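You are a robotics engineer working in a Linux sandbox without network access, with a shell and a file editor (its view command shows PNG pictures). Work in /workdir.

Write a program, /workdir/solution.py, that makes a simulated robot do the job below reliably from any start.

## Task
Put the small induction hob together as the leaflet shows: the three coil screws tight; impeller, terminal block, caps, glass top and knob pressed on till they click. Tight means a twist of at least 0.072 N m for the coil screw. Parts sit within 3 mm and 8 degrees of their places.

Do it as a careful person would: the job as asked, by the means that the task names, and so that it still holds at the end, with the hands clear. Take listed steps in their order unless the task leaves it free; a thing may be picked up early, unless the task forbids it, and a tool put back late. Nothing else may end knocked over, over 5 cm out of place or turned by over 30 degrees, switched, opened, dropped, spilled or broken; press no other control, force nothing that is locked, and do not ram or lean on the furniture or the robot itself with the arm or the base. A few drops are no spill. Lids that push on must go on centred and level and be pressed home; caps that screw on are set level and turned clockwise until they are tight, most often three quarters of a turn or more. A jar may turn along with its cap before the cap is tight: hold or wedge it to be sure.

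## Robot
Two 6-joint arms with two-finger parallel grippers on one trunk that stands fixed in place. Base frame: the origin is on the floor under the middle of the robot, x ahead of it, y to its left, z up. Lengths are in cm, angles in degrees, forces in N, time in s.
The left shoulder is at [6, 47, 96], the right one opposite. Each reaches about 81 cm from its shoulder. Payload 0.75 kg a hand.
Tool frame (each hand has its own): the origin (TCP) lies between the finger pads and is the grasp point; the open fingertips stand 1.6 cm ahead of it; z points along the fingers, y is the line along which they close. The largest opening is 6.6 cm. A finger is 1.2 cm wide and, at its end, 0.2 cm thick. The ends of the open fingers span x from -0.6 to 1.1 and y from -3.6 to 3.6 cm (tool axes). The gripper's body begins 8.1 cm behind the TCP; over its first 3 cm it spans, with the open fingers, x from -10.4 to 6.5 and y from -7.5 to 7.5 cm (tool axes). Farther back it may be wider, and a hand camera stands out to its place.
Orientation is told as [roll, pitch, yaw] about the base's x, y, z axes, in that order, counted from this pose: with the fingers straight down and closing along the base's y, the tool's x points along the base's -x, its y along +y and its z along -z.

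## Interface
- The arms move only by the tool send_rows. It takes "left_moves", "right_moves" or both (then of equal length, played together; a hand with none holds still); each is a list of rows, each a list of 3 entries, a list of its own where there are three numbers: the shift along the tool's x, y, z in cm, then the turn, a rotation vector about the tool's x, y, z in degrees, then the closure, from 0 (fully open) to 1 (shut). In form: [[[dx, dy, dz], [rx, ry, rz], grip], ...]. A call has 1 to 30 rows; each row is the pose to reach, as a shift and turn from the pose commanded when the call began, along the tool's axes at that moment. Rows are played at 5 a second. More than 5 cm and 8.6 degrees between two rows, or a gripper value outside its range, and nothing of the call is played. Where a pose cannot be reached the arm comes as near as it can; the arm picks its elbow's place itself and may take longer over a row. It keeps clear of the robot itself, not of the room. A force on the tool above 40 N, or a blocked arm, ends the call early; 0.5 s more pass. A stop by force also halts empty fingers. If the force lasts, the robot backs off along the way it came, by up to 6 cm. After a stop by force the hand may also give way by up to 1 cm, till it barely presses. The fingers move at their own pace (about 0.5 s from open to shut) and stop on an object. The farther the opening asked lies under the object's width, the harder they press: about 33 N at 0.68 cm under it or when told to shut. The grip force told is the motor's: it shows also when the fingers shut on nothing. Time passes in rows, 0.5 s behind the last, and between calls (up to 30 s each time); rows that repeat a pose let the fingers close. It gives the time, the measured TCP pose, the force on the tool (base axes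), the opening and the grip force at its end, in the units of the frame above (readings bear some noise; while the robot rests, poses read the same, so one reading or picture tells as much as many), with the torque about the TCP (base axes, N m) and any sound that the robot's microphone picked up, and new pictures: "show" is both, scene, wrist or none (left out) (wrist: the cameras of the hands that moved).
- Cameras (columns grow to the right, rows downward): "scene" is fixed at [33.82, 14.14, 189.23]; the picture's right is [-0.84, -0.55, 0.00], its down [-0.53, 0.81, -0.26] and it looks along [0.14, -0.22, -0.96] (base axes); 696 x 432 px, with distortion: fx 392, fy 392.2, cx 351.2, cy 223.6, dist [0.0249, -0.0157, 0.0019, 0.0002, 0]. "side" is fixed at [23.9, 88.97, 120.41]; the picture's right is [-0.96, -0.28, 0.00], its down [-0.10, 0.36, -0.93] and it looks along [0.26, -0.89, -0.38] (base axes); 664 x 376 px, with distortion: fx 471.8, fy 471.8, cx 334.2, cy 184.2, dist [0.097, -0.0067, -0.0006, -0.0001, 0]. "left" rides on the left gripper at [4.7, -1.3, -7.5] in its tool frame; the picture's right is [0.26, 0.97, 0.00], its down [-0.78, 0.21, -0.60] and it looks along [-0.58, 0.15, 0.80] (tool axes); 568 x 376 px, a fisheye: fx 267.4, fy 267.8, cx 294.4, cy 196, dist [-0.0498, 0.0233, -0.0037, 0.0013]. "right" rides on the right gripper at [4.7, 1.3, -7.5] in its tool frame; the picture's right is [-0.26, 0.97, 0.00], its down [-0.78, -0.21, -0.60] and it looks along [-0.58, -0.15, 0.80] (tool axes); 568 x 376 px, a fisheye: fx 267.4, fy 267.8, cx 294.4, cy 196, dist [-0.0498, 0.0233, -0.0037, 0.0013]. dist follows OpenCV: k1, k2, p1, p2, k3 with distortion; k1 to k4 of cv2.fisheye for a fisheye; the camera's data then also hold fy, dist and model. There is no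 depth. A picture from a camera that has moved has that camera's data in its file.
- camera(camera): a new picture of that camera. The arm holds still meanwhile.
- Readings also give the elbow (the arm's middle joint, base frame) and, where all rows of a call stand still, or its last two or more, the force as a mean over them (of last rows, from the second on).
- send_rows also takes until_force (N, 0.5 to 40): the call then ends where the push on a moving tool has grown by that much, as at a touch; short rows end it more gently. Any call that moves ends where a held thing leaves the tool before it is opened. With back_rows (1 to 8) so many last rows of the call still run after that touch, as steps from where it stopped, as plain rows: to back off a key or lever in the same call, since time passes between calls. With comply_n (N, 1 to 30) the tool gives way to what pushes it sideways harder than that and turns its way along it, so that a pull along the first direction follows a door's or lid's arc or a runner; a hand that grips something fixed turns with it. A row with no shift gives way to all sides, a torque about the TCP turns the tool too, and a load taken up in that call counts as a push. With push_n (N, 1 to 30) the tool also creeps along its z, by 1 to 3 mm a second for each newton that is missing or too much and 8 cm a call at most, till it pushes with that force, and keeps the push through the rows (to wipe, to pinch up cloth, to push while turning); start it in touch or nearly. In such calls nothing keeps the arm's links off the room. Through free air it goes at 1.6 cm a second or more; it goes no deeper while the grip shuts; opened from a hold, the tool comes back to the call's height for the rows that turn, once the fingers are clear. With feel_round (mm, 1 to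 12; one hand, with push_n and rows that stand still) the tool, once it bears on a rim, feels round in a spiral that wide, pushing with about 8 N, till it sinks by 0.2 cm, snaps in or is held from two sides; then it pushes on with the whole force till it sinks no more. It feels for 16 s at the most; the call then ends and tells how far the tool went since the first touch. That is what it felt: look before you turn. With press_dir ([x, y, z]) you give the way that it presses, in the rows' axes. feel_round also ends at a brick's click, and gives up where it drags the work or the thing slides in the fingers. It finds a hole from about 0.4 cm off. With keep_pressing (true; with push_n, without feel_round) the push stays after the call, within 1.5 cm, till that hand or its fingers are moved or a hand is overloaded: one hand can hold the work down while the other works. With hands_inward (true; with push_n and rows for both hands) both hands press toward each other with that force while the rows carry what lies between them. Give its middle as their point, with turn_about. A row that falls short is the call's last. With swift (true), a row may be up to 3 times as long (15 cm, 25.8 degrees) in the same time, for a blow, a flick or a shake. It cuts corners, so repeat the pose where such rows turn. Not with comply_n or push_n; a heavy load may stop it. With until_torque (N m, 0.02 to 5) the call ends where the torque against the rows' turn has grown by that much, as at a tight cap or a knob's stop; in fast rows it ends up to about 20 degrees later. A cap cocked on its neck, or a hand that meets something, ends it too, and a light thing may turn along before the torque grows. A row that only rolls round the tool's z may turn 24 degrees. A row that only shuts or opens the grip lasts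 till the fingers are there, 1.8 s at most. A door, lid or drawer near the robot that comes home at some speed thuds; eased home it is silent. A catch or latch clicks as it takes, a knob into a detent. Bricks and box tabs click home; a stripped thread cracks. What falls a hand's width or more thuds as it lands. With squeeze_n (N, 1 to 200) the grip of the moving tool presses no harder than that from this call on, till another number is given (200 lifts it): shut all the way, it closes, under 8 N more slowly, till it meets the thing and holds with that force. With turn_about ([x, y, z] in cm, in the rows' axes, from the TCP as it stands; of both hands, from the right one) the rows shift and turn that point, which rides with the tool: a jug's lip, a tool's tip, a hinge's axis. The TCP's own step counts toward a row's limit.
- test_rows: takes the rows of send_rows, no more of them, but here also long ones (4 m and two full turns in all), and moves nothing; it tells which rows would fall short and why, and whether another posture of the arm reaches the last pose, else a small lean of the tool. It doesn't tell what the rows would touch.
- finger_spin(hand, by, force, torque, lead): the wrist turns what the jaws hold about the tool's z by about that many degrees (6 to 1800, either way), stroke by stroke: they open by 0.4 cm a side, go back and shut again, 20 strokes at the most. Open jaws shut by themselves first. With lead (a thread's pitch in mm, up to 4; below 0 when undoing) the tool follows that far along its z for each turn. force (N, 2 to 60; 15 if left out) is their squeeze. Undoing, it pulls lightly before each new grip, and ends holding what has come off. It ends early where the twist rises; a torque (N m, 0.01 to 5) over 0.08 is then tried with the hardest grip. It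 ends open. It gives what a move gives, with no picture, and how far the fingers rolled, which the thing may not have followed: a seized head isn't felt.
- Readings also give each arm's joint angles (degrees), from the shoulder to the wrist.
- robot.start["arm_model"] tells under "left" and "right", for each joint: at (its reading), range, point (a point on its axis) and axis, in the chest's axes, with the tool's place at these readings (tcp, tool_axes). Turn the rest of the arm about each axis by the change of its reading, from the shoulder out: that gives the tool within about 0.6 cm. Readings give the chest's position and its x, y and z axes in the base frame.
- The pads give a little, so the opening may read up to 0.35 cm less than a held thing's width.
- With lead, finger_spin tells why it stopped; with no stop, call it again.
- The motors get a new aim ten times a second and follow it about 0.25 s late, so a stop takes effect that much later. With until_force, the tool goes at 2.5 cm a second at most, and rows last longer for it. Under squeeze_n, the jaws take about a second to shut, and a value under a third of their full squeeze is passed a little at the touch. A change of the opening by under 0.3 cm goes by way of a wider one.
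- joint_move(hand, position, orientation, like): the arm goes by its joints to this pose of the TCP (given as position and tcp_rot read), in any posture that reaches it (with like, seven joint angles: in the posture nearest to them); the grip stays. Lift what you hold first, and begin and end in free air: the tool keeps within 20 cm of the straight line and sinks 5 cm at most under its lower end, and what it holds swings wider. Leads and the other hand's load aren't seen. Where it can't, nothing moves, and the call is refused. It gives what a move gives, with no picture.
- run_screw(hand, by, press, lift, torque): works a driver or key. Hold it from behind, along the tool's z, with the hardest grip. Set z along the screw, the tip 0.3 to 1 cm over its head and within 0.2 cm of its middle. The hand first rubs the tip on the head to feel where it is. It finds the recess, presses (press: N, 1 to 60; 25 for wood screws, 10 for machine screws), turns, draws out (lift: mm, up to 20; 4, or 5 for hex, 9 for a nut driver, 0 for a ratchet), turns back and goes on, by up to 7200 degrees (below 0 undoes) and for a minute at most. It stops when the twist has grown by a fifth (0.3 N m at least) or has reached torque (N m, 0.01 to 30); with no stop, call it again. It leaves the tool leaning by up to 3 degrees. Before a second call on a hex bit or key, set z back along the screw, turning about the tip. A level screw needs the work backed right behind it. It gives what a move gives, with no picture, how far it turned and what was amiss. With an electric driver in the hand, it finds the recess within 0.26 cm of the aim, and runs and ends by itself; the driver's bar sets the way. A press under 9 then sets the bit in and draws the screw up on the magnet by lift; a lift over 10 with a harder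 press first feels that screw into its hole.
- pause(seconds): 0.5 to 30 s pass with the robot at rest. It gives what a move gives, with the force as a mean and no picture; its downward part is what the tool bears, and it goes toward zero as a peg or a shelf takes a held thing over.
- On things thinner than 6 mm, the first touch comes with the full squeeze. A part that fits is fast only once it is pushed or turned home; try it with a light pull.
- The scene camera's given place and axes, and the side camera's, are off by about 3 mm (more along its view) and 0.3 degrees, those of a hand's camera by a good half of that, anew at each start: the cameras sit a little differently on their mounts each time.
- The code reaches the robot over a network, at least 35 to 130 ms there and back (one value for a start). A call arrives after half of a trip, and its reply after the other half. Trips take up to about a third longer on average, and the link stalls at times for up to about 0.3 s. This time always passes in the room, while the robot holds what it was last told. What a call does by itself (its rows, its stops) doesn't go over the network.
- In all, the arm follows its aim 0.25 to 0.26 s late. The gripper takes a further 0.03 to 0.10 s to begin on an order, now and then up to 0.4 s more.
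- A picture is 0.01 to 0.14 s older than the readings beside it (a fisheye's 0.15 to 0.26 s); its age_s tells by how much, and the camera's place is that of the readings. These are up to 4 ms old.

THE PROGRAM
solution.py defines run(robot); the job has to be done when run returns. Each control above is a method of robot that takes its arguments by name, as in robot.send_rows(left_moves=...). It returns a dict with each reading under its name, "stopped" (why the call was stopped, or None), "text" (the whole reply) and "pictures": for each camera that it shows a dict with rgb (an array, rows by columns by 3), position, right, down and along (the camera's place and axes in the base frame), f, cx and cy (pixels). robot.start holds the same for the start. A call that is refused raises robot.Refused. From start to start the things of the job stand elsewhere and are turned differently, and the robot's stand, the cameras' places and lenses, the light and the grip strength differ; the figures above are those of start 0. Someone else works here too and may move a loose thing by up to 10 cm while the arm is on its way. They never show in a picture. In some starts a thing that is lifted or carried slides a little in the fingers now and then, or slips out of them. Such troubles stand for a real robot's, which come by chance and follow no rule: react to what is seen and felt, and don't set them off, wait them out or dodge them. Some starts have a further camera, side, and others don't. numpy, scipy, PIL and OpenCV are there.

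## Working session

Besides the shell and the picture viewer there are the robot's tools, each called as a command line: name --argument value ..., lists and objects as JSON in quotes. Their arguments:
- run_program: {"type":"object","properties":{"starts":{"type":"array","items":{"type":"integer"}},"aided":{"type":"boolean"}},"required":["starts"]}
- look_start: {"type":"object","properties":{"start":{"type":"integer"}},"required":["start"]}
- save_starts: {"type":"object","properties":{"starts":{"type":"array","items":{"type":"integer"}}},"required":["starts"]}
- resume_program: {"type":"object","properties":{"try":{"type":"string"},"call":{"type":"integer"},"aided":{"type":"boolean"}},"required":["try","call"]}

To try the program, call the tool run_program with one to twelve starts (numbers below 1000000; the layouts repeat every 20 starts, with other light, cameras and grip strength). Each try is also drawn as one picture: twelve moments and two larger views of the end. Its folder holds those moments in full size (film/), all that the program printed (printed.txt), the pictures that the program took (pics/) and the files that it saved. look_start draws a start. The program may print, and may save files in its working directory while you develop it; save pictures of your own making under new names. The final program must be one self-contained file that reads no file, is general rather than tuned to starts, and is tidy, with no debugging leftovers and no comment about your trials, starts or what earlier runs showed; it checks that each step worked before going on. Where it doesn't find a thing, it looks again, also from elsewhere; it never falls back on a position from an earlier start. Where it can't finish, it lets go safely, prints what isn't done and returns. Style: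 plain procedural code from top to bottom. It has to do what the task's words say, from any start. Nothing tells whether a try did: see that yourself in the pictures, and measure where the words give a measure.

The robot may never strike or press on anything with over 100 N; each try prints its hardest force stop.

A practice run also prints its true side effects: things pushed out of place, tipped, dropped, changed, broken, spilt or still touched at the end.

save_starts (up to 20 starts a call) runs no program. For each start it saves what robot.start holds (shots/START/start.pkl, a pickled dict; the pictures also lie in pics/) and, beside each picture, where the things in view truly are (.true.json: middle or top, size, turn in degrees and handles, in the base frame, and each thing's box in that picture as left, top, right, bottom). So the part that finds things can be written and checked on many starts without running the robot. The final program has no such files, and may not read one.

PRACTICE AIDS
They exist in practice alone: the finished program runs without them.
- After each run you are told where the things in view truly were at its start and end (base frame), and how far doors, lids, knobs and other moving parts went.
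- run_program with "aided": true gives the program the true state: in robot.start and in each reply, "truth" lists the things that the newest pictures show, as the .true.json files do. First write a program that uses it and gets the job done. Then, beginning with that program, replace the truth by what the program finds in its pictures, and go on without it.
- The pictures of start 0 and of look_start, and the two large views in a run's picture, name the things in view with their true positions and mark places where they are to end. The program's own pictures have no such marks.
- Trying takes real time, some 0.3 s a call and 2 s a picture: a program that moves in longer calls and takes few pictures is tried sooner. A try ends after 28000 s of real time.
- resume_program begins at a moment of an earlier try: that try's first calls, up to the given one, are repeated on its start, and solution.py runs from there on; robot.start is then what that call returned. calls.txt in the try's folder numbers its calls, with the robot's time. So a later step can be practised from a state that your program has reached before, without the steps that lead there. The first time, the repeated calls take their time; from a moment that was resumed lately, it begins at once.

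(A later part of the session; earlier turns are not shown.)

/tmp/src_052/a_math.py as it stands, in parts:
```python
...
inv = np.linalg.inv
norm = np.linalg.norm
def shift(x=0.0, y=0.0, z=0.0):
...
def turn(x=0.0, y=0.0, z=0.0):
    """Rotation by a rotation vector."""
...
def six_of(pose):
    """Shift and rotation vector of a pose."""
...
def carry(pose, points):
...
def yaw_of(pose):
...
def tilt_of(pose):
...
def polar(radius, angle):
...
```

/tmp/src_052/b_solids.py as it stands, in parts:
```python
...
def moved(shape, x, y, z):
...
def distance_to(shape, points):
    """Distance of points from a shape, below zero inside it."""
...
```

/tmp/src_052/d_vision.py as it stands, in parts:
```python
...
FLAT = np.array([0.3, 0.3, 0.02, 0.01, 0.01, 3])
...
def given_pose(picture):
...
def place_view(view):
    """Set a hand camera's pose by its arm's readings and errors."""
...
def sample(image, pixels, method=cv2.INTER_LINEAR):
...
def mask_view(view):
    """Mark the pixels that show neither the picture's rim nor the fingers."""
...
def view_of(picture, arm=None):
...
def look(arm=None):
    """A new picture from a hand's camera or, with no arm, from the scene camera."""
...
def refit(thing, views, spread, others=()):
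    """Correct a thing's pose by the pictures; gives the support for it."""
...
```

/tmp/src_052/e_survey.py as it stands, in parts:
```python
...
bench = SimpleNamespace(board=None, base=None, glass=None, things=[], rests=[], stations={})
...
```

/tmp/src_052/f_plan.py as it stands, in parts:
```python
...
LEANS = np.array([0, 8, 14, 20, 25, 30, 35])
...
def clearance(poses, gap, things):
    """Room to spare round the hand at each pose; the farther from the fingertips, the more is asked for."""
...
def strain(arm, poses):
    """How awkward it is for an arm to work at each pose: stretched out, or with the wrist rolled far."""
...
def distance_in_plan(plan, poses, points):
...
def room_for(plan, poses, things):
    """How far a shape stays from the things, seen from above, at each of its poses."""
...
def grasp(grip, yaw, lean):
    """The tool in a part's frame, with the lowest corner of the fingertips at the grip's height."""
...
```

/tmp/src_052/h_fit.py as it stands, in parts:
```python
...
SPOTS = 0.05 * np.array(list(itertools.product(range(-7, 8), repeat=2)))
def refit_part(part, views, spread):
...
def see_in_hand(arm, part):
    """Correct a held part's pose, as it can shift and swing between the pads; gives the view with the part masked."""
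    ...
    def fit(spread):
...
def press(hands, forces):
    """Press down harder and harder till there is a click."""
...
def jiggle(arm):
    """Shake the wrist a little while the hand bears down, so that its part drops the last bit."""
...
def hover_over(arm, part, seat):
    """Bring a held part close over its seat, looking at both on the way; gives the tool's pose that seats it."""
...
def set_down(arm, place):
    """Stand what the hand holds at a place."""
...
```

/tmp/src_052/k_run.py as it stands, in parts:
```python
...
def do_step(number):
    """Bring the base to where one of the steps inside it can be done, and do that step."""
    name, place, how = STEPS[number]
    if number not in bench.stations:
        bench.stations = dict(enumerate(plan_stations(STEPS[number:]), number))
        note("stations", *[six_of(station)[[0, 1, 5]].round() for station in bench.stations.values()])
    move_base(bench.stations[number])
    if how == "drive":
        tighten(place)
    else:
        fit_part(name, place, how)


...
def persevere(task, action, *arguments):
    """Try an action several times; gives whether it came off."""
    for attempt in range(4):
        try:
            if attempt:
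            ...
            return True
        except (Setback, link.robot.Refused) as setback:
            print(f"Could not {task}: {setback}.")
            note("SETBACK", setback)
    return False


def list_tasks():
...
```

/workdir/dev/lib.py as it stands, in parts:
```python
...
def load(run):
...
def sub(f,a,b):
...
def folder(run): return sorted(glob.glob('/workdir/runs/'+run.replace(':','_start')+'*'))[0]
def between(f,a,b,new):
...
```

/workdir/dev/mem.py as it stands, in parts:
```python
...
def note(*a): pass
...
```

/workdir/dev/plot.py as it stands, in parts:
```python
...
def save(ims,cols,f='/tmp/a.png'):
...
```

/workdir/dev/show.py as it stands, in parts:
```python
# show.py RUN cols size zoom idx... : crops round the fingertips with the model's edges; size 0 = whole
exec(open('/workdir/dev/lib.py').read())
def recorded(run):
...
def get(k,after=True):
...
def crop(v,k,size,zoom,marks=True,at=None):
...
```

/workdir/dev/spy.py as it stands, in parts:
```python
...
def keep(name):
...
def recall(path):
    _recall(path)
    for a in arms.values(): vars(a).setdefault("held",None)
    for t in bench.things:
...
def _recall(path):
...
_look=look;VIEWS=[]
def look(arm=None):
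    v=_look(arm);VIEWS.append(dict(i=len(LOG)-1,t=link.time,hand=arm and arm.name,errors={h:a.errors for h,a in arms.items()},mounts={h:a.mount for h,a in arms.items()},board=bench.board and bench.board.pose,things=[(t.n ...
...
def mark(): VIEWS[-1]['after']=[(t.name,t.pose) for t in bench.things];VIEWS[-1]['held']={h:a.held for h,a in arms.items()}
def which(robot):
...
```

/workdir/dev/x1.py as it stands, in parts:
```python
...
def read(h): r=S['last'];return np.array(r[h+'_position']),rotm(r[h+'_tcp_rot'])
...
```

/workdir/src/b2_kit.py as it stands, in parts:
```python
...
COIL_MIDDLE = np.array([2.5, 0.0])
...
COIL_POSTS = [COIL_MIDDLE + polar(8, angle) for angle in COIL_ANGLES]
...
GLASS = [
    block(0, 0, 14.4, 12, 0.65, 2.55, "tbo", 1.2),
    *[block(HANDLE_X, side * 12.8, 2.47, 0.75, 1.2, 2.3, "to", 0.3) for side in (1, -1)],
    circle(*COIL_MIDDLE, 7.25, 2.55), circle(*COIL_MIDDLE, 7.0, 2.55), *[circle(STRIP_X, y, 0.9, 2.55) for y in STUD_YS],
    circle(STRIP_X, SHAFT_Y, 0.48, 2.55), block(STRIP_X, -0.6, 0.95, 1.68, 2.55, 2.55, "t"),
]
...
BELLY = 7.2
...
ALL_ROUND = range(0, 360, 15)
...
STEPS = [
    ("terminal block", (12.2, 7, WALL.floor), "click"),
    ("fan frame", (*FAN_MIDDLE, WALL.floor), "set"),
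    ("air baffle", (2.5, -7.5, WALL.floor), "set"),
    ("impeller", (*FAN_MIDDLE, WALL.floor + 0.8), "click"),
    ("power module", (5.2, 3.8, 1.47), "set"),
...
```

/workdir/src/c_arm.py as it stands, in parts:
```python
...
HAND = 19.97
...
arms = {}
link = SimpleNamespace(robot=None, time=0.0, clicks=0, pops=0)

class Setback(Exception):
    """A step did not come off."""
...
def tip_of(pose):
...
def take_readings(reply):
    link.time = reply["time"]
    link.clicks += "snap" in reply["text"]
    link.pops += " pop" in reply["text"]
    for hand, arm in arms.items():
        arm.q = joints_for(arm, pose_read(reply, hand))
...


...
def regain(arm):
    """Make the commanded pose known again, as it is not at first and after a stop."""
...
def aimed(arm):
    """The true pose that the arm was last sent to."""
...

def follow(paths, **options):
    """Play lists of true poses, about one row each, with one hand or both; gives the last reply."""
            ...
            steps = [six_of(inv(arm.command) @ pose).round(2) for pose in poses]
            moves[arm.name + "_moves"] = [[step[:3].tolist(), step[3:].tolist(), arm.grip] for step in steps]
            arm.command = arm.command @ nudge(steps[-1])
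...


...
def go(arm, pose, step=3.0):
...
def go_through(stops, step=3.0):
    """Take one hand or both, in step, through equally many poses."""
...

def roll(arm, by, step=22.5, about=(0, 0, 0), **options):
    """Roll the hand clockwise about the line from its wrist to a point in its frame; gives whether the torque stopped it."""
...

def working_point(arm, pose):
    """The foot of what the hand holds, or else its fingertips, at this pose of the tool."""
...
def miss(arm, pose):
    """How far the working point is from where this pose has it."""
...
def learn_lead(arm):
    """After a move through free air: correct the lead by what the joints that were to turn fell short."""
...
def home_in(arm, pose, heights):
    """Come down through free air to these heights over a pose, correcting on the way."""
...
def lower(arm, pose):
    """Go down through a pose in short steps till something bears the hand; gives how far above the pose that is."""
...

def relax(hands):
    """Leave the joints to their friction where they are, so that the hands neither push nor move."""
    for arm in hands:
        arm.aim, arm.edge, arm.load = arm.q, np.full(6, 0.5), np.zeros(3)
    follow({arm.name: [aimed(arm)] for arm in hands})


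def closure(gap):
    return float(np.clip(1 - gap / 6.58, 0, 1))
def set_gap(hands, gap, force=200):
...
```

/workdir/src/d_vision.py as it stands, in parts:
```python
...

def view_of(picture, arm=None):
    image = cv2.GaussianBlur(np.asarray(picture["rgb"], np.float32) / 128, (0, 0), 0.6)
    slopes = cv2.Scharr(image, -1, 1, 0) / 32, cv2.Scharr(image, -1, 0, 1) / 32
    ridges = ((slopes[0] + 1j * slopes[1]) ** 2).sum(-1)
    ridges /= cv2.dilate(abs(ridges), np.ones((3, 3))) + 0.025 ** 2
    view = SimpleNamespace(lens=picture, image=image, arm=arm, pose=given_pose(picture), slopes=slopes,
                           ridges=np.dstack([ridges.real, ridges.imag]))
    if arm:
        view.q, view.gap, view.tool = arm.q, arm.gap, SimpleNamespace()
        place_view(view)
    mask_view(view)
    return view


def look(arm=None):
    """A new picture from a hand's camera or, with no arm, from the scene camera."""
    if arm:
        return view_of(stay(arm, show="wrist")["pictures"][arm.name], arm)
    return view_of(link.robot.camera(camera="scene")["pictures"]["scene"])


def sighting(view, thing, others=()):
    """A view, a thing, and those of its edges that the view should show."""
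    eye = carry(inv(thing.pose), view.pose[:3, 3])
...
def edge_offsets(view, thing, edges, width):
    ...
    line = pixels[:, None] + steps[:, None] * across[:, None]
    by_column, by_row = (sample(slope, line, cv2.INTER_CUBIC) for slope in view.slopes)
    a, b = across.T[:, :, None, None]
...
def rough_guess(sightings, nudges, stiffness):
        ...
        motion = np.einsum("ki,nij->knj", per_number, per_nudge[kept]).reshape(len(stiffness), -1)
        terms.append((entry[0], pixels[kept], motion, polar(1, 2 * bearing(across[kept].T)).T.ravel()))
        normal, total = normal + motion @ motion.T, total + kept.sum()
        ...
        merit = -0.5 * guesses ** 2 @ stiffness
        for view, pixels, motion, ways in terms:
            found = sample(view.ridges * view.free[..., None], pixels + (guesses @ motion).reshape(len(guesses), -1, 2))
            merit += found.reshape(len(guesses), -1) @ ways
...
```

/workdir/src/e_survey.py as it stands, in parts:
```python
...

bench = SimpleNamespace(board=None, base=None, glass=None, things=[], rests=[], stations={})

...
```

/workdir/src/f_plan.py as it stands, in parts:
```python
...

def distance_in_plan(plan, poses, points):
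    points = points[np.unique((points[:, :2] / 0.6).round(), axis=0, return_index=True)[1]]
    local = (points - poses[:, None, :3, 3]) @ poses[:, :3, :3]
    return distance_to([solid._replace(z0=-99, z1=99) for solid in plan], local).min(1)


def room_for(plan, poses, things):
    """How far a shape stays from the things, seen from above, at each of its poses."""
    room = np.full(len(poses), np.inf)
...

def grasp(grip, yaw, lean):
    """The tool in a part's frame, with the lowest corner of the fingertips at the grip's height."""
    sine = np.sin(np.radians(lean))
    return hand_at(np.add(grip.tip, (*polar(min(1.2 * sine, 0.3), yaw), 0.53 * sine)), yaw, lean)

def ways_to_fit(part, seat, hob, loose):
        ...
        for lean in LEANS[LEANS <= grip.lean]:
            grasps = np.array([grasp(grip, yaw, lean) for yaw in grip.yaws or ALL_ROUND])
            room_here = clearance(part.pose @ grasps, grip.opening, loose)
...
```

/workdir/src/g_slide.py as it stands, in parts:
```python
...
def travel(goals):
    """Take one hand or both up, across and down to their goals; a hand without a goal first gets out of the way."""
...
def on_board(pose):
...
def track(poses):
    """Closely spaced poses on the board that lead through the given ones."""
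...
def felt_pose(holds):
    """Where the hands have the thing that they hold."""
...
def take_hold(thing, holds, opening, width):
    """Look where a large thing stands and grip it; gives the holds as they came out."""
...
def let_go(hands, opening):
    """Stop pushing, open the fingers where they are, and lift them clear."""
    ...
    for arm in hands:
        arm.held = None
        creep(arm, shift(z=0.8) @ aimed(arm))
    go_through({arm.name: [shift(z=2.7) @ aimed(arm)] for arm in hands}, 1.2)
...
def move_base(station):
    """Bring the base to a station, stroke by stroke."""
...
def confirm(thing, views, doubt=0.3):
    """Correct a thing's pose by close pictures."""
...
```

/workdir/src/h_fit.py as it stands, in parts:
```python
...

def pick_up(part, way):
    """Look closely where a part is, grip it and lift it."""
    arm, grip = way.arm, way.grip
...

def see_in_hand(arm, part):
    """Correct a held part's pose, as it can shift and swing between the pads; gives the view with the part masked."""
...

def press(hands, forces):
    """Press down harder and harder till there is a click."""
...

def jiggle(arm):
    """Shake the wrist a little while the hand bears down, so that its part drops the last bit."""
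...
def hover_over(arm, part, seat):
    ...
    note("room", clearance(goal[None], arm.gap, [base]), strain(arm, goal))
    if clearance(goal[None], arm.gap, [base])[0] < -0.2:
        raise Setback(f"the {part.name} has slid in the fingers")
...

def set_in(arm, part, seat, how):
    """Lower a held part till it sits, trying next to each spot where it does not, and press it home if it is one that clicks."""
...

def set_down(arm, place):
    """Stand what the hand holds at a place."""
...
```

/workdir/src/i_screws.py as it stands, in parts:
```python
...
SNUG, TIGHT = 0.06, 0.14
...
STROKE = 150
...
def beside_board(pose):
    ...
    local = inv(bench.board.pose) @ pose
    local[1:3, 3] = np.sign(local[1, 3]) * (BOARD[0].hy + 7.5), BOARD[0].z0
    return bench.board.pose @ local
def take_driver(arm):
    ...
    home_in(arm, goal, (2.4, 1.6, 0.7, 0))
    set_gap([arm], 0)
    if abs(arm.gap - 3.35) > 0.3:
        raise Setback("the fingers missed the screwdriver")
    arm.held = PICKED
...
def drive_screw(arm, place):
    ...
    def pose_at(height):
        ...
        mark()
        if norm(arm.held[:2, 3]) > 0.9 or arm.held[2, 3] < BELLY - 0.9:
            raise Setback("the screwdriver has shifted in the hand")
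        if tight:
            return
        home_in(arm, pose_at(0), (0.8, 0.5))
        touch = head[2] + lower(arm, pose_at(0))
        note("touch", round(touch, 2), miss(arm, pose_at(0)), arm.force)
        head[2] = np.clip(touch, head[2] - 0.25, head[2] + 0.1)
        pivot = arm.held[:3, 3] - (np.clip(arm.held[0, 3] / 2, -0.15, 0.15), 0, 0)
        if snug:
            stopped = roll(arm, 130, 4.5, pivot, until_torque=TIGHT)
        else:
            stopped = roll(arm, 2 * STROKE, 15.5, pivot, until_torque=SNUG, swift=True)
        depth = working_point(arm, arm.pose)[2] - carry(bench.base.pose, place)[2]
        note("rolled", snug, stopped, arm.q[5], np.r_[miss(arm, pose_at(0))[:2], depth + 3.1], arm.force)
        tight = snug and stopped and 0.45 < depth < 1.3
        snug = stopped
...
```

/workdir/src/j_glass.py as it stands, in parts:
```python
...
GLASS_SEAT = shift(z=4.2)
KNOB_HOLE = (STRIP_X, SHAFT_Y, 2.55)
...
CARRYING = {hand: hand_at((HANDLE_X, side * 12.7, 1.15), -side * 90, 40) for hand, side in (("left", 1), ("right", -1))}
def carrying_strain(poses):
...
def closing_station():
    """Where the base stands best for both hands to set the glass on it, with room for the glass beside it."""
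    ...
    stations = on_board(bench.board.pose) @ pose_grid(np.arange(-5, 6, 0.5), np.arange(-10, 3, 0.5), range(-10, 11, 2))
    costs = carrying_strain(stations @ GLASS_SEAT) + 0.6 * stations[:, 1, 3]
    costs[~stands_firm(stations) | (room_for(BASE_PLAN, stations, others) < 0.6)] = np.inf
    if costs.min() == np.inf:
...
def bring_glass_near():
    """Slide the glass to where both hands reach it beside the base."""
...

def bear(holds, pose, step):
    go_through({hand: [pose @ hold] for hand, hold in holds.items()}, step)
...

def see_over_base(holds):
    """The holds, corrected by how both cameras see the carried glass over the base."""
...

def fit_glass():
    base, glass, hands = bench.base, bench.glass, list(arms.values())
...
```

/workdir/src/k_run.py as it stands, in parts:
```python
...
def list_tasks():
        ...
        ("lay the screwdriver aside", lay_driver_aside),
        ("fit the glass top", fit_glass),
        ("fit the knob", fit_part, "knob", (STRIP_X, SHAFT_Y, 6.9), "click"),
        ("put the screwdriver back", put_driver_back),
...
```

```bash
cd /workdir && cp -r src /tmp/src_055 && cat > /tmp/e.py <<'E'
exec(open('/workdir/dev/lib.py').read())
# memory
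between('d_vision.py','def view_of(','def look(','''def view_of(picture, arm=None):
    image = cv2.GaussianBlur(np.asarray(picture["rgb"], np.float32) / 128, (0, 0), 0.6)
    view = SimpleNamespace(lens=picture, image=image, arm=arm, pose=given_pose(picture))
    if arm:
        view.q, view.gap, view.tool = arm.q, arm.gap, SimpleNamespace()
        place_view(view)
    mask_view(view)
    return view


def slopes_of(view):
    return cv2.Scharr(view.image, -1, 1, 0, scale=1 / 32), cv2.Scharr(view.image, -1, 0, 1, scale=1 / 32)


def ridges_of(view):
    """The picture's edges: their doubled direction, as two numbers whose size is about 1 on a clear edge."""
    a, b = slopes_of(view)
    ridges = [layer @ np.ones(3, np.float32) for layer in (a * a - b * b, 2 * a * b)]
    weight = view.free / (cv2.dilate(cv2.magnitude(*ridges), np.ones((3, 3))) + 0.025 ** 2)
    return cv2.merge([layer * weight for layer in ridges])


''')
sub('d_vision.py','for slope in view.slopes)','for slope in slopes_of(view))')
sub('d_vision.py','terms.append((entry[0], pixels','terms.append((ridges_of(entry[0]), pixels')
sub('d_vision.py','''        for view, pixels, motion, ways in terms:
            found = sample(view.ridges * view.free[..., None], pixels''','''        for ridges, pixels, motion, ways in terms:
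            found = sample(ridges, pixels''')
between('f_plan.py','def distance_in_plan(','def room_for(','''def distance_in_plan(plan, poses, points):
    points = points[np.unique((points[:, :2] / 0.6).round(), axis=0, return_index=True)[1]]
    plan = [solid._replace(z0=-99, z1=99) for solid in plan]
    return np.concatenate([distance_to(plan, (points - some[:, None, :3, 3]) @ some[:, :3, :3]).min(1)
                           for some in np.array_split(poses, len(poses) // 1000 + 1)])


''')
# arm
sub('c_arm.py','''    link.clicks += "snap" in reply["text"]
    link.pops += " pop" in reply["text"]
''','''    link.catches += reply["text"].count("snap") - reply["text"].count(" pop")
''')
sub('c_arm.py','link = SimpleNamespace(robot=None, time=0.0, clicks=0, pops=0)','''
# catches: how many have been heard to snap in and not to pop out again.
link = SimpleNamespace(robot=None, time=0.0, catches=0)''')
between('c_arm.py','def roll(','def working_point','''def roll(arm, by, step=22.5, about=(0, 0, 0), sway=0.0, **options):
    """Roll the hand clockwise about the line from its wrist to a point in its frame, toward which it sways by
    a distance meanwhile; gives whether the torque stopped it."""
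    regain(arm)
    axis = np.add(about, (0, 0, HAND))
    steps = [shift(z=-HAND) @ turn(*share * by * axis / norm(axis)) @ turn(y=np.degrees(share * sway / axis[2])) @ shift(z=HAND)
             for share in np.linspace(0, 1, int(abs(by) / step) + 2)[1:]]
    reply = link.robot.send_rows(**{arm.name + "_moves": [row_of(arm, six_of(step)) for step in steps]}, **options)
    take_readings(reply)
    arm.aim, arm.command = arm.q, None if reply["stopped"] else arm.command @ steps[-1]
    if reply["stopped"] and "torque grew" not in reply["stopped"]:
        raise Setback(reply["stopped"])
    return bool(reply["stopped"])


''')
sub('c_arm.py','[[step[:3].tolist(), step[3:].tolist(), arm.grip] for step in steps]','[row_of(arm, step) for step in steps]')
sub('c_arm.py','def follow(paths','''def row_of(arm, step):
    return [step[:3].round(3).tolist(), step[3:].round(3).tolist(), arm.grip]


def follow(paths''')
between('c_arm.py','def relax(','def closure','''def relax(hands):
    """Leave the joints to their friction where they are, so that the hands neither push nor rise."""
    for arm in hands:
        arm.aim, arm.edge, arm.load = arm.q, np.full(6, 0.5), np.array([0, 0, -1.8])
    follow({arm.name: [aimed(arm)] for arm in hands})


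''')
sub('g_slide.py','        arm.held = None\n        creep','        arm.held, arm.load = None, np.zeros(3)\n        creep')
sub('i_screws.py','''        set_gap([arm], 0)
        go(arm, shift(z=1.5) @ aimed(arm), 0.6)''','''        set_gap([arm], 0)
        arm.load = np.zeros(3)
        go(arm, shift(z=1.5) @ aimed(arm), 0.6)''')
between('i_screws.py','        if norm(arm.held[:2, 3]) > 0.9','        depth =','''        if tight:
            return
        tip = arm.held[:3, 3]
        if norm(tip[:2]) > 1.1 or tip[2] < BELLY - 0.9:
            raise Setback("the screwdriver has shifted in the hand")
        home_in(arm, pose_at(0), (0.8, 0.5))
        touch = head[2] + lower(arm, pose_at(0))
        note("touch", round(touch, 2), miss(arm, pose_at(0)), arm.force)
        head[2] = np.clip(touch, head[2] - 0.25, head[2] + 0.1)
        if snug:
            stopped = roll(arm, 130, 4.5, tip, until_torque=TIGHT)
        else:
            stopped = roll(arm, 2 * STROKE, 15.5, tip, np.clip(tip[0], -0.5, 0.5), until_torque=SNUG, swift=True)
''')
# fit
between('h_fit.py','def pick_up(','def see_in_hand(','''def pick_up(part, arm, grip, hold):
    """Look closely where a part is, grip it and lift it; one that leans is first drawn upright in a loose grip."""
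    arm.grip = closure(grip.opening)
    travel({arm.name: shift(z=3.5) @ stood_up(part.pose, grip.tip) @ hold})
    if refit_part(part, [look(arm)], FLAT) < 0.4:
        raise Setback(f"the {part.name} is not where it was")
    goal = stood_up(part.pose, grip.tip) @ hold
    learn_lead(arm)
    go(arm, shift(z=2) @ goal, 1.5)
    home_in(arm, goal, (1.5, 0.9, 0.4, 0))
    note("at grasp", miss(arm, goal), arm.force)
    if miss(arm, goal)[2] > 0.3:
        raise Setback(f"the fingers landed on the {part.name}")
    set_gap([arm], 0, 6)
    note("soft", arm.gap, arm.grip_force)
    if tilt_of(part.pose) > 10:
        goal = stood_up(part.pose, (0, 0, 0)) @ hold
        home_in(arm, goal, (0,))
    set_gap([arm], 0)
    note("closed", miss(arm, goal), arm.gap)
    if abs(arm.gap - grip.width) > 0.25:
        raise Setback(f"the fingers missed the {part.name}")
    arm.held = shift(*-(miss(arm, goal) @ goal[:3, :3]) * (1, 0, 1)) @ inv(hold)
    go(arm, shift(z=3) @ goal, 0.7)


''')
sub('h_fit.py','def pick_up(','''def stood_up(pose, point):
    """A pose, turned upright about one of its points."""
    return shift(*carry(pose, point)) @ turn(z=yaw_of(pose)) @ inv(shift(*point))


def pick_up(''')
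between('h_fit.py','def press(','def jiggle(','''def press(arm):
    """Press down harder and harder till there is a click."""
    catches = link.catches
    for force in (8, 13, 18, 23):
        if link.catches <= catches:
            arm.load = np.array([0, 0, -force])
            follow({arm.name: [shift(z=min(miss(arm, aimed(arm))[2], 0) - 0.04) @ aimed(arm)] * 2})
            note("press", force, tip_of(arm.pose), arm.force, link.catches - catches)
    arm.load = np.zeros(3)


def press_on(point):
    """Press with shut fingers on a point of the hob, if a hand gets there."""
    base = bench.base
    yaws, leans = np.transpose(list(itertools.product(ALL_ROUND, LEANS)))
    holds = np.array([grasp(point, yaw, lean) for yaw, lean in zip(yaws, leans)])
    clear = clearance(shift(z=0.2) @ base.pose @ holds, 0, bench.things) > 0
    costs = {hand: np.where(clear, strain(arm, base.pose @ holds) + (leans / 18) ** 2, np.inf) for hand, arm in arms.items()}
    hand = min(costs, key=lambda hand: costs[hand].min())
    if costs[hand].min() < np.inf:
        arm, hold = arms[hand], holds[costs[hand].argmin()]
        arm.grip = 1.0
        travel({hand: shift(z=3) @ base.pose @ hold})
        confirm(base, [look(arm)])
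        home_in(arm, base.pose @ hold, (2.2, 1.4, 0.8))
        lower(arm, base.pose @ hold)
        press(arm)
        let_go([arm], 0)


def mend_catches():
    """Press the caps home again if a catch has been heard to pop."""
    for name, place, _ in STEPS:
        if name == "cap" and link.catches < bench.catches:
            press_on(np.add(place, (0, 0, 1.2)))
    if link.catches < bench.catches:
        raise Setback("a catch has come undone")


''')
sub('f_plan.py','''def grasp(grip, yaw, lean):
    """The tool in a part's frame, with the lowest corner of the fingertips at the grip's height."""''','''def grasp(point, yaw, lean):
    """The tool in a part's frame, with the lowest corner of the fingertips at a point's height."""''')
sub('f_plan.py','np.add(grip.tip, (*polar','np.add(point, (*polar')
sub('f_plan.py','grasp(grip, yaw, lean) for','grasp(grip.tip, yaw, lean) for')
sub('h_fit.py','''[base])[0] < -0.2:''','''[base])[0] < -0.2 or tip_of(inv(arm.held))[2] < -0.1:''')
between('h_fit.py','def set_in(','def set_down(','''def likeliest(tried):
    """Where a seat most likely lies, given the spots at which the part has not gone in."""
    odds = np.exp(-0.5 * (norm(SPOTS, axis=1) / 0.12) ** 2)
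    for spot in tried:
        odds *= 1 - 0.7 * np.exp(-0.5 * (norm(SPOTS - spot, axis=1) / 0.09) ** 2)
    return SPOTS[odds.argmax()]


def set_in(arm, part, seat, how):
    """Lower a held part till it sits, trying next to each spot where it does not, and press it home if it is one that clicks."""
    catches, tried = link.catches, []
    travel({arm.name: shift(z=4) @ bench.base.pose @ seat @ inv(arm.held)})
    for _ in range(4):
        goal, heights = hover_over(arm, part, seat), (1.8, 1.4)
        for _ in range(3):
            aim = shift(*likeliest(tried)) @ goal
            home_in(arm, aim, heights)
            height = lower(arm, aim)
            if height < 0.42:
                if how == "set":
                    jiggle(arm)
                elif link.catches <= catches:
                    press(arm)
                note("seated", miss(arm, goal))
                if how == "set" or link.catches > catches:
                    return
            tried.append(miss(arm, goal)[:2])
            heights = (height + 0.7, height + 0.35)
        go(arm, shift(z=3.5) @ goal, 1)
    raise Setback(f"the {part.name} does not go in")


def sits_right(arm, part, seat, tolerance):
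    """Look whether a part that has been let go sits in its place, and how it lies if it does not."""
    view = look(arm)
    part.pose = bench.base.pose @ seat
    confirm(bench.base, [view], 0.15)
    place = part.pose = bench.base.pose @ seat
    fits = [(refit_part(part, [view], (0.1, 0.1, 0.15, 2, 2, 2)) + 0.1, part.pose)]
    if fits[0][0] < 0.65:
        for tilt in [(0, 0), *[polar(lean, angle) for lean in (15, 32) for angle in range(0, 360, 30)]]:
            part.pose = place @ shift(z=0.4) @ turn(*tilt)
            fits.append((refit(part, [view], (0.04, 0.04, 0.15, 6, 6, 1), bench.things), part.pose))
    support, part.pose = max(fits, key=lambda fit: fit[0])
    mark()
    error = six_of(inv(place) @ part.pose)
    note("sits", support, error)
    if support < 0.42:
        raise Setback(f"the {part.name} is not seen in its place")
    return norm(error[:3]) < tolerance and norm(error[3:]) < 8


''')
between('h_fit.py','    pick_up(part, way)\n',None,'''    source, hold, catches = part.pose @ way.take @ inv(way.put), way.take, link.catches
    for tolerance in (0.2, 0.25, 0.3, 0.3):
        pick_up(part, arm, way.grip, hold)
        arm.held = arm.held @ hold @ inv(way.put)
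        try:
            set_in(arm, part, seat, how)
        except Setback:
            if arm.gap > way.grip.width / 2:
                set_down(arm, source)
            part.pose = source
            raise
        let_go([arm], way.grip.opening)
        part.pose, hold = bench.base.pose @ seat, way.put
        if link.catches > catches if how == "click" else sits_right(arm, part, seat, tolerance):
            build_in(part, place, how)
            return
        note("DOUBT")
    raise Setback(f"the {name} does not sit right")


def build_in(part, place, how):
    """From now on the part counts as a piece of the base."""
    bench.things = [thing for thing in bench.things if thing is not part]
    bench.base.shape = bench.base.shape + moved(part.shape, *place)
    bench.catches += how == "click"


''')
sub('e_survey.py','rests=[], stations={})','rests=[], stations={}, catches=0)')
sub('j_glass.py','''    costs = carrying_strain(stations @ GLASS_SEAT) + 0.6 * stations[:, 1, 3]
''','''    astray = np.maximum(norm((stations - bench.home)[:, :2, 3], axis=1) - 3.5, 0)
    costs = carrying_strain(stations @ GLASS_SEAT) + 0.6 * stations[:, 1, 3] + np.minimum(2 * astray, 2)
''')
sub('i_screws.py','BOARD[0].hy + 7.5','BOARD[0].hy + 9')
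between('j_glass.py','def bear(','def see_over_base','''def let_glass_down(holds, seat, heights):
    """Lower the carried glass through heights over its seat, steering the hole for the knob, till something bears it;
    gives where the hole is then, beside its place."""
    correction = np.zeros(3)
    for height in heights:
        follow({hand: [shift(*correction) @ shift(z=height) @ seat @ hold] for hand, hold in holds.items()})
        error = carry(felt_pose(holds) - seat, KNOB_HOLE)
        note("down", round(height, 2), error, *[arm.force for arm in arms.values()])
        if error[2] > height + 0.35 and max(arm.force[2] for arm in arms.values()) > 3:
            break
        correction[:2] = np.clip(correction - 0.6 * error, -0.5, 0.5)[:2]
    return error


''')
between('j_glass.py','def fit_glass(',None,'''def carry_glass(holds, start, goal):
    """Take the glass up from over one pose and across to over another, clear of the hob."""
    for arm in arms.values():
        arm.load = np.array([0, 0, 3.0])
    path = shift(z=10) @ track([start, goal])
    go_through({hand: [path[0] @ hold] for hand, hold in holds.items()}, 1)
    follow({hand: path @ hold for hand, hold in holds.items()})


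def set_glass_on(holds):
    """Lower the carried glass onto the base, trying next to each spot where it does not go on."""
    seat, tried = on_board(bench.base.pose) @ GLASS_SEAT, []
    while len(tried) < 8 and link.catches >= bench.catches:
        for height in (4.5, 3.6):
            go_through({hand: [shift(z=height) @ seat @ hold] for hand, hold in holds.items()}, 0.5)
            holds = see_over_base(holds)
            for arm in arms.values():
                learn_lead(arm)
        spot = 1.5 * likeliest(tried)
        error = let_glass_down(holds, shift(*spot) @ seat, np.arange(3.3, -0.8, -0.25))
        if error[2] < 0.45 and link.catches >= bench.catches:
            return
        tried.append((spot + error[:2]) / 1.5)
        go_through({hand: [shift(z=2.5) @ arm.pose] for hand, arm in arms.items()}, 0.4)
    raise Setback("the glass top does not go on")


def fit_glass():
    base, glass, hands = bench.base, bench.glass, list(arms.values())
    move_base(closing_station())
    mend_catches()
    bring_glass_near()
    for arm in hands:
        arm.grip = closure(6.3)
    travel({hand: shift(z=4) @ base.pose @ GLASS_SEAT @ hold for hand, hold in CARRYING.items()})
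    confirm(base, [look(arm) for arm in hands])
    mark()
    keep("before")
    holds = take_hold(glass, CARRYING, 6.3, 4.95)
    source = on_board(glass.pose)
    carry_glass(holds, source, base.pose)
    try:
        set_glass_on(holds)
    except Setback:
        carry_glass(holds, base.pose, source)
        go_through({hand: [shift(z=1.5) @ source @ hold] for hand, hold in holds.items()}, 1)
        let_glass_down(holds, source, np.arange(1.2, -0.8, -0.25))
        glass.pose = source
        raise
    let_go(hands, 6.3)
    build_in(glass, GLASS_SEAT[:3, 3], "click")


def press_glass_home():
    for x, y in (0, 0), (0, 9), (0, -9), (-8, 0):
        if link.catches < bench.catches:
            press_on(carry(GLASS_SEAT, (x, y, GLASS[0].z1)))
    if link.catches < bench.catches:
        raise Setback("the glass top does not click")


''')
sub('k_run.py','''        ("fit the glass top", fit_glass),
''','''        ("set the glass top on", fit_glass),
        ("press the glass top home", press_glass_home),
''')
sub('/workdir/dev/spy.py','    _recall(path)\n','    _recall(path);link.catches=bench.catches\n')
E
python /tmp/e.py; grep -n "clicks\|pops" src/* | head; python dev/mem.py
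```

```text
src/h_fit.py:143:    """Lower a held part till it sits, trying next to each spot where it does not, and press it home if it is one that clicks."""
import {'VmHWM': 93, 'RssAnon': 44} 0.5
log {'VmHWM': 133, 'RssAnon': 75} 0.5
board {'VmHWM': 150, 'RssAnon': 79} 1.4
views {'VmHWM': 235, 'RssAnon': 179} 1.7
align {'VmHWM': 309, 'RssAnon': 198} 5.5
loc3 {'VmHWM': 327, 'RssAnon': 212} 14.8
cal {'VmHWM': 272, 'RssAnon': 213} 23.4
loc {'VmHWM': 333, 'RssAnon': 219} 48.4
0.8162802958424099
cal {'VmHWM': 281, 'RssAnon': 220} 53.8
[-1.39 -0.    0.15  3.25 -1.41 -1.74 -0.38 -0.07 -0.07  0.05 -0.2  -0.15 -0.14  0.04 -0.1 ] [ 0.2   0.1   0.31 -1.55  2.05 -0.34  0.38  0.06  0.06  0.35  0.01 -0.25 -0.17 -0.18  0.1 ] [58.86 27.29] [58.53 -1.71] [ 63.87 -25.74] [ 49.43 -23.68] [39.53 -1.58] [ 69.19 -41.79] [39.96 38.12] [ 40.33 -39.1 ] [ 59.77 -41.72] [ 46.36 -34.16] [ 46.3  -41.66] [ 52.28 -43.69] [ 40.37 -32.64] [39.68 23.74] [39.7  28.13] [39.62 14.93] [39.65 19.35] [ 52.36 -34.75] [ 52.35 -39.26] [ 40.4  -25.61] [ 40.45 -21.69] [ 40.47 -17.61]
plan {'VmHWM': 349, 'RssAnon': 224} 58.2
```

```bash
cd /workdir && cat > /tmp/e.py <<'E'
exec(open('/workdir/dev/lib.py').read())
sub('h_fit.py','''def press(arm):
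    """Press down harder and harder till there is a click."""
    catches = link.catches
''','''def press(arm, catches):
    """Press down harder and harder till more than so many catches hold."""
''')
sub('h_fit.py','''    base = bench.base
    yaws, leans =''','''    base, catches = bench.base, link.catches
    yaws, leans =''')
sub('h_fit.py','''        press(arm)
        let_go''','''        press(arm, catches)
        let_go''')
sub('h_fit.py','''                elif link.catches <= catches:
                    press(arm)''','''                else:
                    press(arm, catches)''')
sub('h_fit.py','support < 0.42','support < 0.5')
E
python /tmp/e.py; cat > /tmp/t.py <<'E'
exec(open('/workdir/dev/show.py').read())
def note(*a): print(*a)
def mark(): pass
ims=[]
for run,k,name,pl in (('048:19',118,'screw',(*COIL_POSTS[1],3.5)),('048:21',112,'coil',(*COIL_MIDDLE,3.6))):
    recorded(run);v=get(k);look=lambda arm:v
    part=min((t for t in bench.things if t.name==name),key=lambda t:norm((t.pose-bench.base.pose)[:2,3]))
    t=time.time();print(sits_right(v.arm,part,shift(*pl),.2),time.time()-t)
    ims.append(crop(v,k,110 if name=='screw' else 440,4 if name=='screw' else 1,True,carry(bench.base.pose,np.add(pl,(0,0,.8)))))
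save(ims,2)
E
python /tmp/t.py
cat > dev/x8.py <<'E'
STATES={'/workdir/runs/048_start15/state_t18.pkl':(18,18),'/workdir/runs/053_start15/state_hover.pkl':(25,28)}
RESUME=list(STATES)
def main():
    job=STATES[which(link.robot)]
    if job[0]==25:
        holds=bench.holds;seat=on_board(bench.base.pose)@GLASS_SEAT;hands=list(arms.values())
        for k in range(3):
            for height in (4.5,3.6):
                go_through({hand: [shift(z=height) @ seat @ hold] for hand, hold in holds.items()}, 0.5)
                for arm in hands: learn_lead(arm)
            let_glass_down(holds,seat,np.arange(3.3,1.7,-.25))
        set_glass_on(holds)
        let_go(hands, 6.3)
        build_in(bench.glass, GLASS_SEAT[:3, 3], "click")
    for i,t in enumerate(list_tasks()):
        if job[0]<=i<=job[1]:
            t[1](*t[2:]);keep(f't{i+1}')
    a=arms['left'];roll(a,-150-a.q[5]);roll(a,300,15.5,(.3,0,7.5),.3,until_torque=.06,swift=True);note('roll',a.q);roll(a,-300);note('roll',a.q)
E
./mk.sh x8
```

```text
confirm base 0.76 [-0.    0.   -0.05  0.03  0.16  0.01]
refit screw 0.22 [ 0.13  0.01  0.07 -0.09  0.99  0.  ]
sits 0.6805754748110959 [ -0.03   0.08   0.5  -40.13 -16.59  -1.64]
False 0.5018572807312012
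confirm base 0.81 [-0.    0.01  0.08  0.05  0.01 -0.04]
refit coil 0.79 [ 0.07  0.07  0.29  2.12  0.76 -0.2 ]
sits 0.8927011888421341 [ 0.07  0.07  0.29  2.12  0.76 -0.2 ]
False 0.12068557739257812
2248 solution.py
```

resume_program --try "053_start15" --call 1250 --aided true

```text
start 15: the program ran to its end; ended at 2088 s after 140 calls; force stops 0; side effects: none; picture: runs/056_start15/film.png
truly, at the start (base frame, cm): cooling fan frame middle [69.8, -41.5, 76.0], turned -90.0 degrees; green power module middle [49.8, -23.5, 77.1], turned -90.0 degrees; key and display strip middle [39.8, -1.5, 78.1], turned -90.0 degrees; touch key spring middle [52.8, -34.5, 76.0], turned -90.0 degrees; touch key spring middle [52.8, -39.0, 76.0], turned -90.0 degrees; air baffle middle [46.8, -41.5, 76.3], turned -90.0 degrees; induction coil middle [65.4, -25.5, 76.8], turned -90.0 degrees; sensor holder middle [52.8, -43.5, 75.9], turned -90.0 degrees; heat sensor middle [40.8, -32.5, 76.0], turned -90.0 degrees; fan impeller middle [60.3, -41.5, 75.9], turned -90.0 degrees; red retaining cap middle [39.8, 15.0, 75.8], turned -90.0 degrees; red retaining cap middle [39.8, 19.4, 75.8], turned -90.0 degrees; red retaining cap middle [39.8, 23.8, 75.8], turned -90.0 degrees; red retaining cap middle [39.8, 28.2, 75.8], turned -90.0 degrees; mains terminal block middle [46.8, -34.0, 76.0], turned -90.0 degrees; coil screw middle [40.8, -17.5, 75.8], turned -90.0 degrees
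truly, at the end (base frame, cm): green power module middle [62.4, -2.0, 77.6], turned -88.0 degrees; key and display strip middle [45.5, -6.4, 81.1], turned -88.0 degrees; induction coil middle [60.8, -5.9, 79.4], turned -88.0 degrees; red retaining cap middle [45.2, 1.2, 80.0], turned -73.0 degrees; glass hob top middle [57.3, -6.0, 80.6], turned -88.0 degrees; power knob middle [45.7, -11.2, 82.7], turned -90.0 degrees; stubby screwdriver middle [40.0, 36.8, 76.8], turned -94.0 degrees
```

```bash
cd /workdir; cut -c1-150 runs/056*/notes.txt
```

```text
1920 c1253 v-1 down 3.3 [-0.1 0.05 3.12] [ 4.1 -1. -1.1] [ 0.3 -0.1 -1.8]
1921 c1254 v-1 down 3.05 [ 0.13 -0. 3.09] [-12. 6. -2.9] [-5.8 -2. -1.2]
1922 c1255 v-1 down 2.8 [-0.06 0.14 2.68] [15.4 -6.8 -6.6] [ 1.5 0.5 -1. ]
1923 c1256 v-1 down 2.55 [-0.01 0.08 2.64] [-8.2 4.3 -2.2] [-0.9 0.1 0.6]
1924 c1257 v-1 down 2.3 [ 0.1 -0.21 2.46] [-11.5 5.3 -2.4] [ 1. 0. -1.7]
1924 c1258 v-1 down 2.05 [-0.08 0.04 1.99] [15.1 -7.6 -5.3] [ 0.6 0.8 -1.3]
1925 c1259 v-1 down 1.8 [ 0.15 -0.03 1.89] [-12.4 5.9 -1.6] [-8.4 -2.7 -1. ]
1930 c1262 v-1 down 3.3 [-0.02 -0.14 3.2 ] [ 2.6 -0.8 -0.1] [-3.2 -0.3 -0.7]
1931 c1263 v-1 down 3.05 [ 0.07 -0.01 3.01] [-7. 2.9 -1.3] [-8. -2.2 -2.9]
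1932 c1264 v-1 down 2.8 [0.08 0.19 2.83] [ 2.1 -0.8 -0.7] [ 1.8 0.6 -1.5]
1932 c1265 v-1 down 2.55 [-0.1 0.04 2.42] [-10.5 4.8 -0.4] [ 1.9 0.8 -2.5]
1933 c1266 v-1 down 2.3 [0.2 0.01 2.39] [-9.6 4.7 -2.9] [-2.2 -1.6 -0.9]
1934 c1267 v-1 down 2.05 [-0.12 -0.02 1.96] [16.1 -7.5 -6.1] [ 4. 1.2 -3. ]
1935 c1268 v-1 down 1.8 [-0.03 -0.03 1.85] [-10.6 6.4 -0.9] [-7.6 -2.9 -1.1]
1939 c1271 v-1 down 3.3 [-0.06 0.01 3.27] [ 4.2 -1.2 -5.1] [-0.7 -1.1 -2. ]
1940 c1272 v-1 down 3.05 [ 0.17 -0.04 3.21] [-9.7 5.8 -1.5] [-5.2 -2. -1.3]
1941 c1273 v-1 down 2.8 [-0.04 0.05 2.73] [15.8 -5.7 -4.6] [-0.3 0.2 -1.3]
1942 c1274 v-1 down 2.55 [0.02 0.01 2.58] [-11. 4.9 -1.7] [ 2.6 0.3 -1.5]
1942 c1275 v-1 down 2.3 [-0.02 -0.08 2.26] [ 2.1 -0.2 -0.7] [-2.5 -1.3 -0.1]
1943 c1276 v-1 down 2.05 [0.04 0.08 2.07] [ 1.6 -0.8 -1.6] [-8.7 -2.3 -1. ]
1944 c1277 v-1 down 1.8 [ 0.01 -0.05 1.88] [ 2.5 -0.4 -0.3] [ 1.4 0.5 -2.1]
1948 c1280 v1 over base 0.57 0.42 0.59 0.6 [-0.03 0.04 0.05 -0. 0.14 0.14 0.02 -0.04 -0.02 -0.02 -0. -0.13 -0.01 -0.06 0. 0.01 -0.03 -0. ]
1951 c1283 v3 over base 0.51 0.42 0.54 0.64 [-0.03 -0.07 0.01 0.16 -0.14 -0.1 0.02 0.01 -0.01 0.04 0.01 -0.06 -0.02 -0.02 -0.01 0.02 0.01 -0.03]
1952 c1284 v3 down 3.3 [-0.03 -0. 3.3 ] [-6.6 3.6 0.4] [-9.6 -2.6 -2.4]
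1953 c1285 v3 down 3.05 [-0. -0.04 3.1 ] [-4.3 2.6 -1.1] [-5.4 -1.9 -2.1]
1953 c1286 v3 down 2.8 [ 0.01 -0.01 2.88] [ 2.9 -1.3 -0.4] [ 1.1 1.5 -2.1]
1954 c1287 v3 down 2.55 [-0.06 0.02 2.5 ] [-4.2 2.8 -0.2] [-1.6 -0.1 -1.4]
1955 c1288 v3 down 2.3 [-0. -0.05 2.27] [-6.2 3.3 -0.4] [-8.4 -3.1 -1.1]
1956 c1289 v3 down 2.05 [0.07 0.02 2.12] [ 2.3 -1.4 0. ] [-5.4 -0.7 -1.4]
1956 c1290 v3 down 1.8 [-0.08 -0.04 1.76] [ 3.7 -1.9 -0.7] [ 1.5 1. -2.2]
1957 c1291 v3 down 1.55 [0.06 0.06 1.51] [-12.7 4.8 -1.7] [-8.9 -2.3 -2.3]
1958 c1292 v3 down 1.3 [0. 0.06 1.24] [-4.5 1.8 -1.6] [ 3.2 1.2 -1. ]
1959 c1293 v3 down 1.05 [-0. -0.01 1.14] [ 1.4 0. -0.5] [ 1.8 0.4 -1.4]
1960 c1294 v3 down 0.8 [-0.1 -0.03 0.71] [-8.6 4.9 -1.3] [ 0.7 -0.7 -2.3]
1960 c1295 v3 down 0.55 [-0.06 -0. 0.52] [-8.7 3.5 -1.6] [-7.5 -1.8 0.1]
1961 c1296 v3 down 0.3 [0.06 0.04 0.32] [-12. 5.7 -0.8] [-9.6 -4.2 1.2]
1962 c1297 v3 down 0.05 [ 0.13 -0.06 0.24] [-1.7 2. 2.7] [-3.7 -1.6 4.8]
1963 c1298 v3 down -0.2 [ 0.16 -0.06 0.22] [10.9 -4.8 -5.7] [ 2.4 -1.7 5.5]
1977 c1306 v4 confirm base 0.76 [ 0.04 -0. 0.12 0.07 0.05 0.03]
1984 c1315 v4 lowered 3.0 [ 0.12 0.05 -0. ] [-2.5 -2.7 6.1]
1984 c1316 v4 >> heard: snap
1985 c1316 v4 press 8 [57.33 -6.05 82.08] [-2.5 -1.8 12.8] 1
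1989 c1320 v4 STATE t26 02:11:31 cpu 2
1989 c1320 v4 ---- knob right 0 0.02
1995 c1322 v5 refit knob 0.71 [-0.81 0.01 -0.01 0. -0. 0. ]
2002 c1330 v5 at grasp [0. 0.01 0.01] [ 1.4 0.3 -2.5]
2004 c1331 v5 soft 2.91 8.1
2005 c1332 v5 closed [ 0.05 -0.02 0.04] 2.85
2012 c1335 v6 in hand 0.81 [ 0.09 0.03 -0.11 -0.02 -1.11 0. ] far 0.02 [ 0.12 0.03 -0.17 -0.03 -1.71 0. ]
2012 c1335 v6 confirm base 0.92 [-0.04 -0.02 0.02 0.02 -0.07 -0.33]
2014 c1337 v7 in hand 0.85 [ 0.02 -0. -0.03 -0. -0.26 -0. ] far 0.0 [ 0.02 -0. -0.05 -0.01 -0.38 -0. ]
2014 c1337 v7 confirm base 0.91 [-0.01 -0. 0.02 0.03 -0.09 -0.02]
2014 c1337 v7 room [0.4] 0.006306740216186438
2020 c1346 v7 >> heard: snap
2021 c1346 v7 lowered 1.14 [ 0.02 0.03 -0.06] [2.2 0.6 5.8]
2021 c1346 v7 seated [ 0.02 0.03 -0.06]
2025 c1350 v7 STATE t27 02:12:23 cpu 2
2035 c1353 v8 lying 0.72 [ 0.03 -0. 0.05 0.13 -0.04 0.18]
2055 c1371 v8 lowered 0.97 [ 0.04 0.09 -0.04] [-7.1 3.3 10.1]
2064 c1377 v9 lying 0.8 [ 0.05 -0.15 0.05 0.24 0.48 -3.24]
2064 c1377 v9 STATE t28 02:12:58 cpu 2
2078 c1387 v9 STATE t29 02:13:10 cpu 2
2085 c1389 v9 roll [ 1.76 -14.78 117.55 -4.04 77.78 149.56]
2088 c1390 v9 roll [ 1.66 -14.83 117.56 -3.98 77.53 -149.82]
```

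```bash
cd /workdir
cat > /tmp/e.py <<'E'
exec(open('/workdir/dev/lib.py').read())
sub('j_glass.py','''        correction[:2] = np.clip(correction - 0.6 * error, -0.5, 0.5)[:2]
''','''        if height > 0.7 and norm(error[:2]) > (0.07 if height > 1.5 else 0.12):
            correction[:2] = np.clip(correction - 0.45 * error, -0.5, 0.5)[:2]
''')
sub('j_glass.py','''    move_base(closing_station())
    mend_catches()
''','''    mend_catches()
    move_base(closing_station())
''')
sub('k_run.py','''    if number not in bench.stations:''','''    mend_catches()
    if number not in bench.stations:''')
sub('k_run.py','except (Setback, link.robot.Refused) as setback:','except Exception as setback:')
sub('k_run.py','note("SETBACK", setback)','note("SETBACK", setback, "" if isinstance(setback, Setback) else traceback.format_exc())')
sub('k_run.py','for attempt in range(4):','for attempt in range(5):')
E
python /tmp/e.py; cat > dev/x9.py <<'E'
RESUME=None
def main():
    for i,t in enumerate(list_tasks()):
        if not persevere(*t): return
        keep(f't{i+1}')
    print('DONE')
E
cat > /tmp/t.py <<'E'
exec(open('/workdir/dev/lib.py').read())
for r in ('048:15','053:15','048:22','048:24'):
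    L=pickle.load(open(folder(r)+'/log.pkl','rb'));last=None;out=''
    for i,d in enumerate(L):
        for t in d.get('truth') or []:
            if t['name'] in('power knob',) and t['centre']!=last: last=t['centre'];out+=f" {d['time']:.0f}:{last[0]},{last[1]}"
    print(r,out)
E
python /tmp/t.py; python -c "
import cv2;im=cv2.imread('/workdir/runs/056_start15/film.png');cv2.imwrite('/tmp/a.png',im[600:])"
```

```text
048:15  76:40.8,-39.0
053:15  1263:40.8,-39.0 1815:40.1,-38.9 1817:39.9,-38.9
048:22  77:40.8,-39.0
048:24 
```

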